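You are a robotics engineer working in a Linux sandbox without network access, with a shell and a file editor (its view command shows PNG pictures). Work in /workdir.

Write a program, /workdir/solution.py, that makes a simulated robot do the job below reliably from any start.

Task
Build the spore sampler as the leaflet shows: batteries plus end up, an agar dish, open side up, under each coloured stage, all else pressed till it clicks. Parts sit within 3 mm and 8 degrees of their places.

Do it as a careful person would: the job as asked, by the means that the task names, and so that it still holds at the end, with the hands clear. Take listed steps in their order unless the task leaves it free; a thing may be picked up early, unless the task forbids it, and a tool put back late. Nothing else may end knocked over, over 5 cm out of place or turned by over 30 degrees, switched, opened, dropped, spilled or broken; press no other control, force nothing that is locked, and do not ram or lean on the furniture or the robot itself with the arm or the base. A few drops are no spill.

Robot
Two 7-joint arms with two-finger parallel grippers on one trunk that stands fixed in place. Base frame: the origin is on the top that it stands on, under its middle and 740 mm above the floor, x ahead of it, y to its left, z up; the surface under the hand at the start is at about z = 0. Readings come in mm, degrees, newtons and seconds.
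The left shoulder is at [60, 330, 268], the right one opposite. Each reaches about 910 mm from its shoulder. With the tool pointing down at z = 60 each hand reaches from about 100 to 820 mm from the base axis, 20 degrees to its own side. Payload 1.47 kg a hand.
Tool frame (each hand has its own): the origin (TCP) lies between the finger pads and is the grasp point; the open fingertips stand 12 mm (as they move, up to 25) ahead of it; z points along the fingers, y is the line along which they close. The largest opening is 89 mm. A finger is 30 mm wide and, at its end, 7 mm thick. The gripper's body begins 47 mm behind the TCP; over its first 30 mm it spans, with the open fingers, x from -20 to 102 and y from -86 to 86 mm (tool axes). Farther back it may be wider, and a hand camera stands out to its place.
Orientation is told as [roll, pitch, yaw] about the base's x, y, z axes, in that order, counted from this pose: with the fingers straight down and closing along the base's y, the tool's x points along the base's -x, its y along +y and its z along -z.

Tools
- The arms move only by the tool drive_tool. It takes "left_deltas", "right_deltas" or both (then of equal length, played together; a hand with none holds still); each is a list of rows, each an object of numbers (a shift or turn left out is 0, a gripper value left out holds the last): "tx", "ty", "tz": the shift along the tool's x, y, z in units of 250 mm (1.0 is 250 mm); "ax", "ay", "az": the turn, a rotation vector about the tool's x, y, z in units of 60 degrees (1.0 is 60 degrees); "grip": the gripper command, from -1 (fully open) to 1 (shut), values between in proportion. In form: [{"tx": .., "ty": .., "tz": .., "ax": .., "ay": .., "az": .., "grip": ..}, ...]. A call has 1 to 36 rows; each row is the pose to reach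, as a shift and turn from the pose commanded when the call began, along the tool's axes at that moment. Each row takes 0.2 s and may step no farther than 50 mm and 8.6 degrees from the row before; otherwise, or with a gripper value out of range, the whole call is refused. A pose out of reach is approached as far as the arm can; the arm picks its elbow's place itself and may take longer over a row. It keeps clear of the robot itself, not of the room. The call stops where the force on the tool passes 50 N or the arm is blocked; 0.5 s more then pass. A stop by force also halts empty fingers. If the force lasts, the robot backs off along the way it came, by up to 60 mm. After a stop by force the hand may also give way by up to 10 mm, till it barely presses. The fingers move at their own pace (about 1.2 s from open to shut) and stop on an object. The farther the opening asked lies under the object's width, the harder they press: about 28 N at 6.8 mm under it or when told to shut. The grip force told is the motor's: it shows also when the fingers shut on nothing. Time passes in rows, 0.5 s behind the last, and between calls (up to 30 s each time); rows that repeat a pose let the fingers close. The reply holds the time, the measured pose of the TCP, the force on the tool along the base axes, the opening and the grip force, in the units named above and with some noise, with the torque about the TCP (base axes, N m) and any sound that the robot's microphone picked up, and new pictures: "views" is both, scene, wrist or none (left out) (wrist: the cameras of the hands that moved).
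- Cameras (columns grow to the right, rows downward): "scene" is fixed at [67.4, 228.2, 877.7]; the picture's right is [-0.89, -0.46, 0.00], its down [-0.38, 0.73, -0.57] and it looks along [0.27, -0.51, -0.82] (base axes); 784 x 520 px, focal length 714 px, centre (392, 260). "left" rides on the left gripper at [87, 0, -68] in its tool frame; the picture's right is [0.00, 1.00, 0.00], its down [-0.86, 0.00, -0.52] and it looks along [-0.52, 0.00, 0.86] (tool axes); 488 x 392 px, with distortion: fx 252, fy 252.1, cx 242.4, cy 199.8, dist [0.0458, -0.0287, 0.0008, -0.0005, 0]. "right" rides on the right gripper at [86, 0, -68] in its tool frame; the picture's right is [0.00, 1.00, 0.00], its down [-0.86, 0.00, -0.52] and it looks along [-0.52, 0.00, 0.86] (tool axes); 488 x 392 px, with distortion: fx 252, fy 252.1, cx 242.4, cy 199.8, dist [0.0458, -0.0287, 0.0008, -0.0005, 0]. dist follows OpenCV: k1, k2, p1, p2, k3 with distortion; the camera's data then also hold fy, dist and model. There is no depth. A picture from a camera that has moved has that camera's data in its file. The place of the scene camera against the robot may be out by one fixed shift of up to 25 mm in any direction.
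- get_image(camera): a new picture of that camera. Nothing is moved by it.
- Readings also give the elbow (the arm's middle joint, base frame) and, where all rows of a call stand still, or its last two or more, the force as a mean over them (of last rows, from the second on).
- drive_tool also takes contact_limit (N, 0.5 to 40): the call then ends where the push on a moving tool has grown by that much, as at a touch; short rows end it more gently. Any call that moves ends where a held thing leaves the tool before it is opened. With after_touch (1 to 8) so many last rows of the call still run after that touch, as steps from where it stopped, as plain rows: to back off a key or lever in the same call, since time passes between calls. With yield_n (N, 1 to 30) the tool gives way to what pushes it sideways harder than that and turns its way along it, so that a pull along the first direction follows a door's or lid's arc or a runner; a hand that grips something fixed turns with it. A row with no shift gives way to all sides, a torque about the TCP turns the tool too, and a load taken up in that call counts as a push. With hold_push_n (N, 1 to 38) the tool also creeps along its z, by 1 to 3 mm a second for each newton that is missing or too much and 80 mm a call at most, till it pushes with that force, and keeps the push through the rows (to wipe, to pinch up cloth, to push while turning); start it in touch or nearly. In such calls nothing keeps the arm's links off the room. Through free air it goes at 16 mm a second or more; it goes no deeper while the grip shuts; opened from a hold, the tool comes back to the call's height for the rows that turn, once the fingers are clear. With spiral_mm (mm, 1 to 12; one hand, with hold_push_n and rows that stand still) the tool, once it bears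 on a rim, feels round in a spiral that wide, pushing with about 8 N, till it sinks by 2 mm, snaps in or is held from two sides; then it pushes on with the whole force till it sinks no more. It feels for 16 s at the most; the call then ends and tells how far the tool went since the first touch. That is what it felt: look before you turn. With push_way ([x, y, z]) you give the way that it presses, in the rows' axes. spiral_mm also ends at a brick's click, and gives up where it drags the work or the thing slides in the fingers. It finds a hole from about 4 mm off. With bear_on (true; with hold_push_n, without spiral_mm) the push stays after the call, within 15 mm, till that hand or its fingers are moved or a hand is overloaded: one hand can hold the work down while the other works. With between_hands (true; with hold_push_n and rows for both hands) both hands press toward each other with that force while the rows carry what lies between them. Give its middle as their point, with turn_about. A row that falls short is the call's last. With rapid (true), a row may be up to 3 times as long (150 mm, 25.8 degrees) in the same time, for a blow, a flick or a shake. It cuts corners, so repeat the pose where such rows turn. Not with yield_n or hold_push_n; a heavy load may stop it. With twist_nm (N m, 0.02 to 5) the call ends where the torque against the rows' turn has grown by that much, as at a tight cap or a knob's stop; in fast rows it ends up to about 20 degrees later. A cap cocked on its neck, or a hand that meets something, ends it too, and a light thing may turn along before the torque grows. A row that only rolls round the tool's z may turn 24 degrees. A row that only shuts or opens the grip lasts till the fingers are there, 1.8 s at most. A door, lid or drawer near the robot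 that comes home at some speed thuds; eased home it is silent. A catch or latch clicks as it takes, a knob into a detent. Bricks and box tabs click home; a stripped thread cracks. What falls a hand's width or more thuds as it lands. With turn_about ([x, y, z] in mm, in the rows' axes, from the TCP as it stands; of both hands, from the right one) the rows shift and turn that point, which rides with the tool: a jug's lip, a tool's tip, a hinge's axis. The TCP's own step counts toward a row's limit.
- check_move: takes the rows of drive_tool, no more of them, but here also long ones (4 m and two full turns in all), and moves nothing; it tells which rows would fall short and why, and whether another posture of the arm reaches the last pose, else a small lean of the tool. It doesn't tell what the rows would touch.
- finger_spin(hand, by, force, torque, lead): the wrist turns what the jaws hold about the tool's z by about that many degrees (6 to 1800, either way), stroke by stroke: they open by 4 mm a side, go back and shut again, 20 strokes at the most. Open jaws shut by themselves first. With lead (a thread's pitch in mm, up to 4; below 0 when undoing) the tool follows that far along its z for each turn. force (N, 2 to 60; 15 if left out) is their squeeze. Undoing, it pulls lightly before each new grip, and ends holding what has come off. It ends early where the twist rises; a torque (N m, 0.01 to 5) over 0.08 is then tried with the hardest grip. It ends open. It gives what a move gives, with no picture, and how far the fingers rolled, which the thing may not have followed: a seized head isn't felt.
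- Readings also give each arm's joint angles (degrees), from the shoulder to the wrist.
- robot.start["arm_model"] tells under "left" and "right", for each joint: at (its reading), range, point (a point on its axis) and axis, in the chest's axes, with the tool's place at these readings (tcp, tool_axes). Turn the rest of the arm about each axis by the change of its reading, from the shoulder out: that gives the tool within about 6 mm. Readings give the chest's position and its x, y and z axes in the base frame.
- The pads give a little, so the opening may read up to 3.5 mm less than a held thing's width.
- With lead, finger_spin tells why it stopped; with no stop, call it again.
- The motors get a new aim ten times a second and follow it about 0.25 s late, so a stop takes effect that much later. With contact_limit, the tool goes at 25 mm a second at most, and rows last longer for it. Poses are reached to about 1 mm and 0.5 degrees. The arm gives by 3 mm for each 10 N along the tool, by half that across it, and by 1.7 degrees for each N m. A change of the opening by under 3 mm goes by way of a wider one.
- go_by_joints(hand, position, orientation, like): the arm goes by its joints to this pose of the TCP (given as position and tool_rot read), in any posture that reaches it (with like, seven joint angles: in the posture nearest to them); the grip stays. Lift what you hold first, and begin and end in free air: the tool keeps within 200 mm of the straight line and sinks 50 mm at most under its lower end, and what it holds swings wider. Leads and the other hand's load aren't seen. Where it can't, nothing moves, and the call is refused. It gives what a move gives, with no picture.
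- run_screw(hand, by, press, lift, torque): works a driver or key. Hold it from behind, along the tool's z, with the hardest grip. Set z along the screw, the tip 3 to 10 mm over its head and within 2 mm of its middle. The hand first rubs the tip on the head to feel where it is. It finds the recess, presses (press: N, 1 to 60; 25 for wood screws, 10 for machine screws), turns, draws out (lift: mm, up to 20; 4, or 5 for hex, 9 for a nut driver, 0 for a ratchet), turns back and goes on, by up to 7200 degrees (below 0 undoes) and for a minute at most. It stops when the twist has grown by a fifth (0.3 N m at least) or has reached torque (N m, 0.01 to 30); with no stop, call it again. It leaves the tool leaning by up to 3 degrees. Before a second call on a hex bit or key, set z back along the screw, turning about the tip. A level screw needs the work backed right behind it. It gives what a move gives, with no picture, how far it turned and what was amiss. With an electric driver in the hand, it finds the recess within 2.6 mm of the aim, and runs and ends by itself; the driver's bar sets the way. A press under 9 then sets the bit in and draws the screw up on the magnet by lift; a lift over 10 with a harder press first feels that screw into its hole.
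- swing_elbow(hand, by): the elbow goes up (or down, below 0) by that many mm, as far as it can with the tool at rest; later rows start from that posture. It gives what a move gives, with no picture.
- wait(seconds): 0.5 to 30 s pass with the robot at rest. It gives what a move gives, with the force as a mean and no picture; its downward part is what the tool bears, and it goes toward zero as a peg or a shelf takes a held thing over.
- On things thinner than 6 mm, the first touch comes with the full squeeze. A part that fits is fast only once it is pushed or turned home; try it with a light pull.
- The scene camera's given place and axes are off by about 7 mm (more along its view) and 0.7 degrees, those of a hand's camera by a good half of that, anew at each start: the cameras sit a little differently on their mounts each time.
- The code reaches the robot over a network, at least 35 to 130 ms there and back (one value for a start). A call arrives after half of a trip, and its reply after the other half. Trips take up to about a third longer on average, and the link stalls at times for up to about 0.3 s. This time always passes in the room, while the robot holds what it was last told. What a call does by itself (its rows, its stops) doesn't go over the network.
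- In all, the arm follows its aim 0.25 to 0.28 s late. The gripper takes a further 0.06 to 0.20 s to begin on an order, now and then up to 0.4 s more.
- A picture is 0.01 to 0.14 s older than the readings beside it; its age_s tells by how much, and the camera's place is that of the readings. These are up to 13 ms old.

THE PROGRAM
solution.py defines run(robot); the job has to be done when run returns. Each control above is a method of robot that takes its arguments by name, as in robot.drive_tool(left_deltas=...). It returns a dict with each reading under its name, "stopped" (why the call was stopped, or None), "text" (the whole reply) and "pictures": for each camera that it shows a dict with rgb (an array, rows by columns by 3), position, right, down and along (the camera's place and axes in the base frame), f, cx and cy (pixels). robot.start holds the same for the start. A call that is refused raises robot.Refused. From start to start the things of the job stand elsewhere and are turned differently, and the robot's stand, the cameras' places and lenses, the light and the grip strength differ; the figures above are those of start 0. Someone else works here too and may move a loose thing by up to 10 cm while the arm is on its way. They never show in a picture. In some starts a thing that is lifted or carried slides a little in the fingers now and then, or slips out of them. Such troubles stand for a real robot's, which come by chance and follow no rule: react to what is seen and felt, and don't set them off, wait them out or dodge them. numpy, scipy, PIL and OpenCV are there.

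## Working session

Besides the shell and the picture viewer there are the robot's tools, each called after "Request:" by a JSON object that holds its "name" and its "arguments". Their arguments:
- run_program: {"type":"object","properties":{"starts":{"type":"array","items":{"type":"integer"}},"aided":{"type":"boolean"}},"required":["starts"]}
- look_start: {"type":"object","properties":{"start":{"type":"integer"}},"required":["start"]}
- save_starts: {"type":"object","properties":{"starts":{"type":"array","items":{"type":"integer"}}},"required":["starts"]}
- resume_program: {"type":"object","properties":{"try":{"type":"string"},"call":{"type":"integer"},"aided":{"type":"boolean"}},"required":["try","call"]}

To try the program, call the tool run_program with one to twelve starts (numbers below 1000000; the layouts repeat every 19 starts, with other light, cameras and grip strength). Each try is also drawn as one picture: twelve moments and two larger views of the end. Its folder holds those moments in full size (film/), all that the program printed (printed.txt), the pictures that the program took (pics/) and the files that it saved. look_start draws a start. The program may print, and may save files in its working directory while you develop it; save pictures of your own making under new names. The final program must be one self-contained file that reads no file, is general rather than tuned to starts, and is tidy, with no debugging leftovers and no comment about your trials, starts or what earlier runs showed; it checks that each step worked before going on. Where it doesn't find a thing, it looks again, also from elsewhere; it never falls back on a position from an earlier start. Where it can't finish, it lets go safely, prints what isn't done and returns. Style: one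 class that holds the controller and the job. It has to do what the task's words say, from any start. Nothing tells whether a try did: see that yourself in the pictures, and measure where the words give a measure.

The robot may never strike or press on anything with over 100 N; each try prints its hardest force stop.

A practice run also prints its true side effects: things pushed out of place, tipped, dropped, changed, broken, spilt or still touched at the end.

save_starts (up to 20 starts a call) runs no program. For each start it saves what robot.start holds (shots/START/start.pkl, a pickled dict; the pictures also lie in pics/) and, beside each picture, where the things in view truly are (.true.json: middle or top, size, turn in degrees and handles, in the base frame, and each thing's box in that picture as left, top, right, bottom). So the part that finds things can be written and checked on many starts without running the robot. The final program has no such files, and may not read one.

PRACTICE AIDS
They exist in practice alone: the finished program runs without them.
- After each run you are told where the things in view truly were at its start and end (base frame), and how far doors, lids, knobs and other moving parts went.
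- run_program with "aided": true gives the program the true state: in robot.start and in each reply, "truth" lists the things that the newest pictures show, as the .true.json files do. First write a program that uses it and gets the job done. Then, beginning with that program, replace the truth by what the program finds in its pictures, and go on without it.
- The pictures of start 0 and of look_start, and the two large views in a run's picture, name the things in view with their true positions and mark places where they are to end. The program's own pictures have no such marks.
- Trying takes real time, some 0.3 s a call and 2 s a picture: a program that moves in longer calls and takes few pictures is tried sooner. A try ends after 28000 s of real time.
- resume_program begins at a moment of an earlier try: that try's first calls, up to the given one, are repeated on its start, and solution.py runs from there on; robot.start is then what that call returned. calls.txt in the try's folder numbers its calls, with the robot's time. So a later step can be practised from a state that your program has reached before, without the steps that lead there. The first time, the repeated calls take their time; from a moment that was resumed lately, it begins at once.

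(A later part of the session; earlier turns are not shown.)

```bash
cd /workdir && wc -l src/*.py && cat build.sh && cat dev_tail.py
```

```text
   29 src/10_head.py
   73 src/15_geom.py
  149 src/17_shapes.py
   85 src/18_kit.py
  157 src/20_motion.py
  180 src/30_vision.py
  221 src/35_find.py
  169 src/40_plan.py
  208 src/50_look.py
  344 src/60_job.py
 1615 total
#!/bin/sh
cd /workdir
if [ "$1" = final ]; then cat src/*.py > solution.py; else cat src/*.py dev_tail.py > solution.py; fi
python3 -m py_compile solution.py && wc -l solution.py


import pickle, time, traceback
np.set_printoptions(precision=1, suppress=True, linewidth=200)
def _r(v): return np.round(np.asarray(v,float),1).tolist()
class Dev(SporeSampler):
    def __init__(s, robot):
        s.meta=[]; s.truth=robot.start.get('truth'); s.ncall=0; s.lines=[]; s.t=0; s.brief=[]; s.slips=0
        super().__init__(robot)
    def say(s,*a,brief=False):
        line='%d %.0fs '%(s.ncall,s.t)+' '.join(str(x) for x in a); s.lines.append(line)
        if brief: s.brief.append(line)
    def take(s, reply):
        s.ncall+=1; s.t=reply.get('t',0); st=super().take(reply); h=s.active or 'left'
        if s.trace is not None: s.trace.append((s.pose(h)[0],s.force(h),reply.get('heard')))
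        if s.t>s.limit: s.limit=1e9; raise TimeoutError('dev abort')
        if reply.get('heard') or (st and 'contact' not in str(st) and 'push' not in str(st)):
            s.say('  EV',reply.get('heard'),'|',str(st)[:110],'w',s.opening(h),brief=bool(reply.get('heard') not in ('snap',None,'') or (st and not s.quiet)))
        elif st: s.say('  stop',str(st)[:60],_r(s.pose(h)[0]))
        return st
    quiet=False; limit=2000
    def go(s,hand,position,axes,q):
        n=s.ncall; r=super().go(hand,position,axes,q)
        if r and n==s.ncall: s.ncall+=1; s.say('GO refused',hand,_r(position),r[:200],brief=True)
        return r
    def travel(s,hand,position,axes):
        t=time.process_time(); r=super().travel(hand,position,axes); t=time.process_time()-t
        if not r or t>2: s.say('travel',r,hand,_r(s.aim[hand][0]),'->',_r(position),'cpu %.1f'%t,brief=not r)
        return r
    def snap(s, hand):
        o=s.listen(s.robot.get_image(camera=hand)); s.ncall+=1; o.get('heard') and s.say('  EV pic',o['heard'],brief=True); p=o['pictures'][hand]; s.truth=o.get('truth')
        v=s.view_of(hand,p); v.n=len(s.meta); v.truth=s.truth
        s.meta.append(dict(call=s.ncall,jpg=cv2.imencode('.png',v.rgb)[1],view={k:x for k,x in vars(v).items() if k not in('rgb','layers','held')},
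            held=v.held and s.dump(v.held),mount={h:m.copy() for h,m in s.mount.items()},parts=[s.dump(p) for p in s.parts],base=s.base and s.dump(s.base),
            board=s.board and s.dump(s.board),fixtures=s.fixtures,cloths=s.cloths))
        return v
    def dump(s,t): return {k:(x.name if k=='shape' else id(x) if k=='tag' else x) for k,x in vars(t).items() if k!='appears'}
    def err(s,t,truth=None):
        key=t.shape.name.split()[0] if t.shape.name!='battery' else 'sampler battery'
        key={'battery':'cover'}.get(key,key)
        c=[u for u in (truth or s.truth or []) if key in u['name']]
        if not c: return ''
        m=t.place+t.axes[:,2]*(25.5 if t.shape is BASE else 13.5 if 'stage' in t.shape.name else t.shape.height/2)
        u=min(c,key=lambda u:np.linalg.norm(m-u['centre']))
        return 'ERR%s tilt%s'%(_r(m-u['centre']),u['tilt'])
    def desc(s,t): return '%s %s tilt %.1f like %.2f match %.2f %s'%(t.shape.name,_r(t.place),tilt(t),getattr(t,'likeness',-1),getattr(t,'match',-1),s.err(t))
    def survey(s):
        r=super().survey()
        if r:
            s.say('survey base',_r(s.base.place),'yaw %.0f'%heading(s.base.axes[:,0]),'match %.2f'%s.base.match,'missing',dict(s.missing()),'cpu %.0f'%time.process_time(),brief=True)
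            s.say('mounts',s.mount)
            for p in s.parts: s.say('  ',s.desc(p))
        return r
    def install(s,kind,foot):
        s.say('== install',kind); r=super().install(kind,foot)
        if not r: s.say('FAILED',kind,brief=True)
        return r
    def plan_for(s,part,foot,last=False):
        t=time.process_time(); p=super().plan_for(part,foot,last)
        if not last: s.say('plan',part.shape.name,_r(part.place),'tilt %.0f'%tilt(part),p and '%s cost %.1f lean %.0f/%.0f w %.0f open %.0f seat %s'%(p.hand,p.cost,angle(p.hold.axes[:,2],-UP),angle(p.way.axes[:,2],-UP),p.hold.width,p.opening,p.target.seated),'cpu %.1f'%(time.process_time()-t),brief=not p or not p.target.seated)
        return p
    def sight(s,thing,view,slack):
        r=super().sight(thing,view,slack); s.say('  sight v%d'%view.n,s.desc(r),'moved',_r(r.place-thing.place)); return r
    def sight_held(s,hand,view):
        a=s.held[hand]; super().sight_held(hand,view); b=s.held[hand]; d=b.place-a.place; an=angle(a.axes[:,2],b.axes[:,2])
        s.say('  held v%d'%view.n,s.desc(s.in_room(hand)),'change',_r(d),'%.1f deg'%an,brief=b is not a)
    def gone(s,part,views):
        r=super().gone(part,views)
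        if r: s.say('  gone',[v.n for v in views],s.desc(part),brief=True)
        return r
    def seek(s,point):
        s.say('seek',_r(point),dict(s.missing()),brief=True); super().seek(point); s.say('seek done',dict(s.missing()),brief=bool(s.missing()))
    def take_stock(s,views):
        t=time.process_time(); r=super().take_stock(views)
        for p in r: s.say('  found',[views[0].n,views[-1].n],s.desc(p),'cpu %.0f'%(time.process_time()-t),brief=True)
        return r
    def grip(s,hand,part,width):
        r=super().grip(hand,part,width); s.say('  grip',r,'w',s.opening(hand),'at',_r(s.pose(hand)[0]),brief=not r); return r
    def lowered(s,f,hand,target):
        a=s.in_room(hand).place; s.quiet=True; r=f(hand,target); s.quiet=False
        s.say('  lower',target.shape.name,r,'from',_r(a-target.place),'to',_r(s.in_room(hand).place-target.place),'F',_r(s.force(hand)),'un',s.unclicked,brief=not r); return r
    def lower(s,hand,target): return s.lowered(super().lower,hand,target)
    def lower_on_stack(s,hand,target): return s.lowered(super().lower_on_stack,hand,target)
    def press(s,hand,limit):
        p=s.pose(hand)[0]; o=unit((p-s.arms[hand].shoulder)*(1,1,0)); t=np.cross(UP,o)
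        s.trace=[]; r=super().press(hand,limit); tr=s.trace; s.trace=None; f0=tr[0][1]
        s.say('  press',limit,'r%.0f b%.0f'%(np.linalg.norm((p-s.arms[hand].shoulder)[:2]),heading(o)),' '.join('%.1f(%.1f,%.1f)%.0f(%.1f,%.1f)%s'%(x[2]-s.z0,(x-p)@o,(x-p)@t,(f-f0)[2],(f-f0)@o,(f-f0)@t,'*'+h.replace(', ','+') if h else '') for x,f,h in tr[1:] if (f-f0)[2]>1 or h),'un',s.unclicked); return r
    def load(s,hand):
        r=super().load(hand)
        if s.quiet and s.trace is None: s.say('  load',_r(r[0]),_r(r[1]),_r(s.pose(hand)[0]))
        return r
    def press_home(s,hand,part,limits):
        s.z0=part.place[2]+part.shape.top+fingertip(PINCH); s.quiet=True; r=super().press_home(hand,part,limits); s.quiet=False
        s.say('  home',part.shape.name,r,'un',s.unclicked,brief=not r or s.unclicked); return r
    def push_down(s,part,limit):
        s.z0=part.place[2]; super().push_down(part,limit); s.say('  pushed',part.shape.name,s.active,'lean %.0f'%angle(s.aim[s.active][1][:,2],-UP),'un',s.unclicked,brief=True)
    def sight_grip(s,hand):
        a=s.held[hand].place.copy(); super().sight_grip(hand); b=s.held[hand]
        s.say('  gripped v%d'%(len(s.meta)-1),s.desc(s.in_room(hand)),'change',_r(b.place-a),'appears',_r(middle(b.appears)-middle(b)),'%.1f deg'%angle(b.axes[:,2],b.appears.axes[:,2]))
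    def listen(s,reply):
        h=str(reply.get('heard')); s.net+=h.count('snap')-h.count('pop'); s.pops+=h.count('pop'); return super().listen(reply)
    net=pops=0
    def drive(s,hand,position,*a,**k):
        r=super().drive(hand,position,*a,**k)
        if r=='fell short': s.say('  fell short',_r(s.pose(hand)[0]-position),s.state['text'][-200:],brief=True)
        if 'spiral_mm' in k: s.say('  spiral',str(r)[:90],s.state.get('heard'))
        return r
    def follow_base(s,views):
        r=super().follow_base(views); s.say('follow base',r,s.desc(s.last),brief=True); return r
    trace=None
    def judged(s,thing,views):
        r=super().judged(thing,views); s.last=r; return r
    def sits(s,hand,part):
        n=len(s.meta); r=super().sits(hand,part); s.say('  sits',r,'v%d'%n,s.desc(s.last),'off',_r(s.last.place-part.place),brief=not r or len(s.meta)>n+1); return r
def run(robot):
    s=Dev(robot)
    try: s.build(); s.say('END t %.0f net %d pops %d'%(s.t,s.net,s.pops),brief=True); print(s.brief[-1]); globals().get('extra',len)(s) if 'extra' in globals() else 0
    except BaseException: s.say(traceback.format_exc()[-500:] if 'dev abort' not in traceback.format_exc() else 'ABORT',brief=True)
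    open('log.txt','w').write('\n'.join(s.lines)+'\n')
    pickle.dump(dict(meta=s.meta,start={k:v for k,v in robot.start.items() if k!='pictures'}),open('meta.pkl','wb'))
    print('\n'.join(l[:130] for l in s.brief[1:] if 'force on the tool changed' not in l)[:500]); print('t %.0f calls %d pics %d cpu %.0f net %d pops %d'%(s.t,s.ncall,len(s.meta),time.process_time(),s.net,s.pops))
```

```bash
cd /workdir && cat src/10_head.py src/15_geom.py src/17_shapes.py src/18_kit.py
```

```text
"""Builds the spore sampler of the leaflet with a two-armed robot.

The hand cameras map the table and are calibrated on the sampler's base. Each part
is then located by fitting its edges, gripped, measured in the fingers, lowered on
its seat by touch and checked. Lengths are in mm, angles in degrees, forces in N.
"""
from collections import Counter
from itertools import product
from types import SimpleNamespace as Record

import cv2
import numpy as np
from scipy.spatial.transform import Rotation

# ---------------------------------------------------------------------- the robot
HANDS = ("left", "right")
OTHER = {"left": "right", "right": "left"}
SIDE = {"left": 1, "right": -1}
UP = np.array([0.0, 0.0, 1.0])
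TOOL_DOWN = np.diag([-1.0, 1.0, -1.0])
FULL_OPENING = 88.8
CAMERA_PLACE = np.array([87.0, 0.0, -68.0])
CAMERA_PITCH = 31.2
CAMERA_AXIS = np.array([-0.518, 0.0, 0.855])
PARK = np.array([-40.0, 760.0, 380.0])
STAND = [  # x, y, half length, half width, rounding, bottom, top
    (0, 0, 0, 0, 50, 0, 60), (-10, 0, 85, 20, 7, 55, 102), (-15, 0, 15, 0, 24, 95, 900),
    (60, 330, 0, 0, 63, 0, 20), (60, -330, 0, 0, 63, 0, 20),
    (60, 330, 0, 0, 57, 0, 320), (60, -330, 0, 0, 57, 0, 320)]


def unit(v):
    v = np.asarray(v, float)
    return v / (np.linalg.norm(v, axis=-1, keepdims=True) + 1e-12)


def turn(axis, degrees):
    """Rotation matrices about a unit axis, for one angle or an array of them."""
    x, y, z = axis
    k = np.array([[0, -z, y], [z, 0, -x], [-y, x, 0]], float)
    a = np.radians(degrees)[..., None, None]
    return np.eye(3) + np.sin(a) * k + (1 - np.cos(a)) * (k @ k)


def spin(vector):
    """Rotation matrix of a rotation vector in degrees."""
    return turn(unit(vector), np.linalg.norm(vector))


def turn_between(a, b):
    """Rotation vector, in degrees, that takes the axes a to the axes b."""
    return Rotation.from_matrix(b @ np.swapaxes(a, -1, -2)).as_rotvec(degrees=True)


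def angle(a, b):
    return np.degrees(np.arccos(np.clip(np.sum(unit(a) * unit(b), -1), -1, 1)))


def heading(v):
    return np.degrees(np.arctan2(v[..., 1], v[..., 0]))


def swing(a, b):
    """The smallest rotation that takes the direction a to the direction b."""
    axis = np.cross(a, b)
    return turn(unit(axis) if np.linalg.norm(axis) > 1e-9 else (0, 1, 0), angle(a, b))


def tool_axes(yaw, pitch=0.0):
    return turn(UP, yaw) @ turn((0, 1, 0), pitch) @ TOOL_DOWN


def park_pose(hand):
    return PARK * (1, SIDE[hand], 1), tool_axes(SIDE[hand] * 180)


def fingertip(opening):
    """How far the fingertips stand ahead of the TCP: they swing on 55 mm links."""
    return np.sqrt(55 ** 2 - (opening / 2 - 8.9) ** 2) - 30.0


def block(x, y, a, b, r, bottom, top, yaw=0.0, lean=0.0):
    """An obstacle: a rectangle of half sizes a, b, grown by r; it may lean along x."""
    return np.array([[x, y, a, b, r, bottom, top, np.radians(yaw), lean]], float)


def gaps(points, blocks):
    """Distance of each point to the nearest of the blocks; negative inside one."""
    x, y, a, b, r, bottom, top, yaw, lean = blocks.T.astype(np.float32)
    p = np.asarray(points, np.float32)
    z = p[..., 2:3]
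    dx, dy = p[..., 0:1] - x - lean * z, p[..., 1:2] - y
    u = np.abs(dx * np.cos(yaw) + dy * np.sin(yaw)) - a
    v = np.abs(dy * np.cos(yaw) - dx * np.sin(yaw)) - b
    side = np.sqrt(np.maximum(u, 0) ** 2 + np.maximum(v, 0) ** 2) + np.minimum(np.maximum(u, v), 0) - r
    height = np.maximum(z - top, bottom - z)
    outside = np.sqrt(np.maximum(side, 0) ** 2 + np.maximum(height, 0) ** 2)
    return (outside + np.minimum(np.maximum(side, height), 0)).min(-1, initial=999)


def grown(blocks, by):
    return blocks + (0, 0, 0, 0, by, 0, by, 0, 0)


def hoop(r, z, x=0.0, y=0.0):
    """Points along a level circle, each followed by its tangent."""
    a = np.linspace(0, 2 * np.pi, int(np.clip(2 * r, 12, 36)), endpoint=False)
    return np.c_[x + r * np.cos(a), y + r * np.sin(a), z + 0 * a, -np.sin(a), np.cos(a), 0 * a]


def stroke(a, b):
    """Points along a straight edge, each followed by its tangent."""
    along = np.subtract(b, a)
    length = np.sqrt(along @ along)
    count = min(max(int(length / 4), 2), 24)
    points = a + np.outer(np.arange(count) + 0.5, along / count)
    return np.hstack([points, np.tile(along / length, (count, 1))])


def outline(a, b, z, x=0.0):
    corners = [(x + a, b, z), (x - a, b, z), (x - a, -b, z), (x + a, -b, z)]
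    return np.vstack([stroke(corners[i - 1], corners[i]) for i in range(4)])


def patch(xs, ys, zs):
    return np.stack(np.meshgrid(xs, ys, zs), -1).reshape(-1, 3).astype(float)


def turned(name, section, **more):
    """A round part from its section: radius, height and the colour that begins there."""
    corners = np.array([row[:2] for row in section], float)
    inside = np.zeros((400, 160), np.uint8)
    cv2.fillPoly(inside, [np.rint(4 * corners + (0, 32)).astype(np.int32)], 1)
    field = (cv2.distanceTransform(1 - inside, cv2.DIST_L2, 3)
             - cv2.distanceTransform(inside, cv2.DIST_L2, 3)) / 4

    def distance(p):
        rows = (4 * p[..., 2] + 32.5).astype(int).clip(0, 399)
        return field[rows, np.minimum(4 * np.hypot(p[..., 0], p[..., 1]) + 0.5, 159).astype(int)]

    paint, walls = {}, []
    for a, b, row in zip(corners, corners[1:], section):
        if b[1] - a[1] > 3:
            walls.append((a, b))
        for r, z in stroke(a, b)[::2, :2] if len(row) > 2 else ():
            paint[row[2]] = np.vstack([paint.get(row[2], np.zeros((0, 3))), hoop(r, z)[::3, :3]])
    radius, height = corners.max(0)
    edges = np.vstack([hoop(r, z) for r, z in corners if r > 0])
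    return Record(**dict(name=name, edges=edges, hull=edges[:, :3], walls=walls, paint=paint,
                         distance=distance, height=height, top=height, radius=radius, tiers=[]) | more)


def boxy(name, a, b, height, bevel=(0, 0), wall=0, **more):
    """A box of half sizes a and b. With a wall's thickness, it is open at the bottom."""
    solid = block(0, 0, a, b, 0, 0, height)
    hollow = block(0, 0, a - wall, b - wall, 0, -20, height - wall) if wall else solid[:0]
    edges = [outline(a, b, 0.5), outline(a - bevel[0], b - bevel[1], height)]
    edges += [stroke((x, y, 0), (x, y, height)) for x in (-a, a) for y in (-b, b)]
    edges += [outline(a - wall, b - wall, 0.5)] * (wall > 0)

    def distance(p):
        return np.maximum(gaps(p, solid), -gaps(p, hollow))

    return Record(**dict(name=name, edges=np.vstack(edges), hull=patch((-a, a), (-b, b), (0, height)),
                         walls=[], paint={}, distance=distance, height=height, top=height, radius=0,
                         tiers=[]) | more)


def thing_at(shape, place, axes):
    """A thing with the middle of its foot at this place."""
    return Record(shape=shape, place=np.array(place, float), axes=axes, tag=object(),
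                  hand=None, seated=False, inspected=False)


def middle(thing):
    return thing.place + thing.axes[:, 2] * thing.shape.height / 2


def tilt(thing):
    return angle(thing.axes[:, 2], UP)


def lowest(thing):
    return thing.place[2] + (thing.shape.hull @ thing.axes[2]).min()


def among(thing, others):
    """Whether one of the others is of the same kind and at about the same place."""
    return any(other.shape is thing.shape and np.linalg.norm(middle(other) - middle(thing)) < 12
               for other in others)


def blocks_of(thing):
    """Upright blocks that enclose a thing."""
    shape, axes = thing.shape, thing.axes
    if shape.tiers and tilt(thing) < 5:
        z = thing.place[2]
        return np.vstack([block(*(thing.place + x * axes[:, 0])[:2], a, b, r, z, z + top, heading(axes[:, 0]))
                          for x, a, b, r, top in shape.tiers])
    yaw = heading(axes[:, 2 if shape.radius else np.abs(axes[2]).argmin()])
    points = (thing.place + shape.hull @ axes.T) @ turn(UP, yaw)
    low, high = points.min(0), points.max(0)
    half = (high - low)[:2] / 2
    r = min(shape.radius * abs(axes[2, 2]), *half)
    return block(*(turn(UP, yaw) @ (low + high))[:2] / 2, *(half - r), r, low[2], high[2], yaw)


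def finger_boxes(opening):
    """The corners of the fingers' ends, shanks and links, in the tool's axes."""
    tip, y = fingertip(opening), opening / 2
    steps = [(0, 7, 0), (0, 9, 12), (0, 16, 42), (-10, 46, 72)]
    levels = [patch((-15.5, 15.5), (y + inner, y + outer), tip - back) for inner, outer, back in steps]
    boxes = [np.vstack(pair) for pair in zip(levels, levels[1:])]
    return boxes + [box * (1, -1, 1) for box in boxes]


def hand_balls(opening):
    """Balls that enclose the hand at this opening: x, y, z in the tool's axes, and radius."""
    tip, y = fingertip(opening), opening / 2
    knuckle = (0, np.interp(opening, (0, 26, 56, 89), (42, 54, 66, 76)),
               np.interp(opening, (0, 26, 56, 89), (-42, -43, -52, -66)))
    rods = [((-14, y + 1, tip - 1), (14, y + 1, tip - 1), 1, 5),
            ((-14, y + 6, tip - 1), (14, y + 6, tip - 1), 1, 5),
            ((-11, y + 4, tip - 10), (11, y + 4, tip - 10), 4, 3),
            ((-8, y + 7, tip - 22), (8, y + 7, tip - 22), 7.5, 2),
            ((-8, y + 8, tip - 36), (8, y + 8, tip - 36), 8.5, 2),
            ((0, y + 17, tip - 48), knuckle, 12, 3), (knuckle, (0, 42, -95), 12, 3),
            ((0, 12, -67), (0, 36, -67), 22, 2), ((0, 16, -108), (0, 16, -108), 36, 1),
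            ((15, 6, -52), (15, 30, -52), 8, 3), ((-15, 6, -52), (-15, 30, -52), 8, 3)]
    rods += [(np.multiply(a, (1, -1, 1)), np.multiply(b, (1, -1, 1)), r, n) for a, b, r, n in rods]
    rods += [((-39, 0, -92), (-39, 0, -110), 21, 2), ((91, 0, -80), (50, 0, -112), 23, 3),
             ((0, 0, -150), (0, 0, -270), 43, 4)]
    return np.vstack([np.c_[np.linspace(a, b, n), np.full(n, r)] for a, b, r, n in rods])


def changed(thing, **fields):
    return Record(**vars(thing) | fields)


def displaced(thing, shift, twist=np.eye(3)):
    """The thing, turned about its middle and shifted."""
    centre = middle(thing)
    return changed(thing, place=centre + shift + twist @ (thing.place - centre), axes=twist @ thing.axes)


def in_axes(thing, origin, axes):
    return changed(thing, place=(thing.place - origin) @ axes, axes=axes.T @ thing.axes)


def from_axes(thing, origin, axes):
    return changed(thing, place=origin + axes @ thing.place, axes=axes @ thing.axes)


# ---------------------------------------------------------------------- the kit
COLOURS = {  # hue, its tolerance, least and most saturation, least and most brightness
    "purple": (295, 45, 0.3, 1, 0.1, 1), "blue": (218, 18, 0.5, 1, 0.1, 1),
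    "green": (115, 42, 0.4, 1, 0.1, 1), "yellow": (51, 12, 0.55, 1, 0.2, 1),
    "red": (2, 13, 0.55, 1, 0.15, 1), "orange": (20, 7, 0.58, 1, 0.2, 1),
    "amber": (33, 7, 0.66, 1, 0.2, 1), "moss": (110, 55, 0.15, 0.8, 0.05, 0.6),
    "warm": (31, 10, 0.2, 1, 0.2, 1), "wood": (35, 10, 0.24, 0.66, 0.25, 1), "grey": (0, 180, 0, 0.33, 0.25, 1),
    "black": (0, 180, 0, 0.4, 0, 0.45), "dyed": (215, 175, 0.45, 1, 0.1, 1)}
STAGES = ("purple", "blue", "green", "yellow", "red")

# sign: what a thing is sought by: a colour, and the height and half sizes of its clearest outline.
SHAPES = {
    colour: turned(
        colour + " stage",
        [(0, 19, colour), (24.8, 19), (24.8, 0.3), (27.9, 0.7, colour), (27.9, 21.8, colour),
         (24.2, 22.3), (24.2, 26.3), (21, 26.3), (20.6, 22.4, colour), (0, 22.4)],
        sign=(colour, 22, 28, 28), tiers=[(0, 0, 0, 28, 22), (0, 0, 0, 24.5, 26.8)],
        grips=[(56, 4, 22)], lead=5, clicks=True, top=22.4)
    for colour in STAGES}
SHAPES.update(
    dish=turned(
        "agar dish",
        [(0, 0, "grey"), (19.4, 0), (19.6, 15), (17.9, 15), (18, 8.7, "warm"), (0, 8.7)],
        sign=("amber", 15, 19, 19), grips=[(39, 7, 15), (39, 2.5, 15)], lead=5, clicks=False),
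    cap=turned(
        "dust cap",
        [(0, 12, "orange"), (10.4, 12), (10.4, 0.3), (13.4, 0.6, "orange"), (13.3, 15.7, "orange"),
         (0, 15.7)],
        sign=("orange", 16, 13.4, 13.4), grips=[(27, 3.5, 16)], lead=12, clicks=True),
    battery=turned(
        "battery",
        [(0, 0.8), (12.8, 0.8, "moss"), (12.9, 33.8), (12.8, 47.6, "grey"), (3.5, 48), (3.4, 49.8),
         (0, 49.8)],
        sign=("grey", 48, 12.8, 12.8), grips=[(26, 40, 47.6), (26, 12, 47.6)], lead=35, clicks=False),
    meter=turned(
        "flow meter",
        [(0, 1.2), (4.7, 1.2, "black"), (4.9, 13.2), (9.3, 13.2, "black"), (9.3, 23),
         (9.2, 67.6, "black"), (9.2, 74.8, "black"), (0, 74.8)],
        sign=("black", 75, 9.2, 9.2), grips=[(18.6, 50, 75), (18.6, 28, 75)], lead=13, clicks=True),
    cone=turned(
        "inlet cone",
        [(7.3, 25, "grey"), (24.8, 10), (24.8, 0), (27.9, 0), (27.9, 11.9, "grey"), (9.9, 26.9),
         (9.7, 39.6), (7.3, 40)],
        sign=("grey", 12, 28, 28), tiers=[(0, 0, 0, r, top) for r, top in
                                           ((28, 16), (23, 21), (17, 27), (10, 40))],
        grips=[(20, 28.3, 40), (56, 2.5, 12)], lead=5, clicks=True),
    cover=boxy(
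        "battery cover", 21.4, 38.5, 21.2, bevel=(0.1, 0.65), wall=3, sign=("black", 22, 21.8, 38.6),
        grips=[(43, 4, 21.6), (77, 4, 21.6)], lead=5, clicks=True,
        paint={"black": patch((-18, 0, 18), np.linspace(-35, 35, 6), (0, 21.6))}))
BASE = boxy(
    "base", 100, 50, 46, sign=("grey", 50, 22.5, 22.5),
    tiers=[(0, 100, 50, 0, 46), (66, 18, 35, 0, 50.5), (-5, 0, 0, 24.5, 51)],
    edges=np.vstack([outline(100, 50, 46.2), hoop(13.5, 45.4, 66, 16), hoop(13.5, 45.4, 66, -16),
                     hoop(5.35, 45.4, -74)]),
    paint={"grey": patch(np.linspace(-92, 40, 9), (-42, -30, 30, 42), 46)})
BOARD = boxy("board", 170, 317, 9, edges=outline(170, 317, 9))
LEAFLET = boxy("leaflet", 0.5, 210, 297, paint={"near busy": patch(-1, np.arange(-200, 201, 10), (20, 50, 80, 110))})

# The leaflet's steps: the part, and the place of its foot in the base's axes.
STEPS = [("battery", (66, 16, 12)), ("battery", (66, -16, 12)), ("cover", (66, 0, 46)),
         *[(kind, (-5, 0, 46 + 22 * i)) for i, colour in enumerate(STAGES) for kind in ("dish", colour)],
         ("cone", (-5, 0, 156)), ("cap", (-5, 0, 184.3)), ("meter", (-74, 0, 33))]
COUNTS = Counter(kind for kind, _ in STEPS)
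CELL, MAP_CORNER, MAP_SIZE = 3.0, (-30.0, -900.0), (260, 600)
MAP_SPOTS = MAP_CORNER + CELL * np.stack(np.meshgrid(*map(np.arange, MAP_SIZE)), -1)
SURE = 0.4
RANGE = 330


def cell_of(points):
    """Column and row on the table's maps."""
    return np.rint((points[..., :2] - MAP_CORNER) / CELL).astype(int).T.tolist()


HOVER, CRUISE, RELEASE, PINCH = 80, 98, 9, 6
STEP, GIVE = 1.08, 0.18  # the finest step of the arm; how far it gives outward per newton of push
ATTEMPTS = 16
GRIP_SLACK = [3, 0.7, 3, 1.5, 6, 1.5]
ROUND = ((-100, 0), (100, 0), (35, 25), (-155, 30), (-35, 0), (155, 0))
# How the fingers may lean against a part, and how far beside their middle its axis then passes.
LEANS = ((0, 0), (15, 5), (30, 10), (30, 0), (45, 10), (45, 0), (45, -4), (60, 0), (60, 10), (70, 10), (88, 10))
RARE_LEANS = tuple(product((8, 22, 30, 37, 45, 52, 66, 79), (11, 4, -2, -8)))
```

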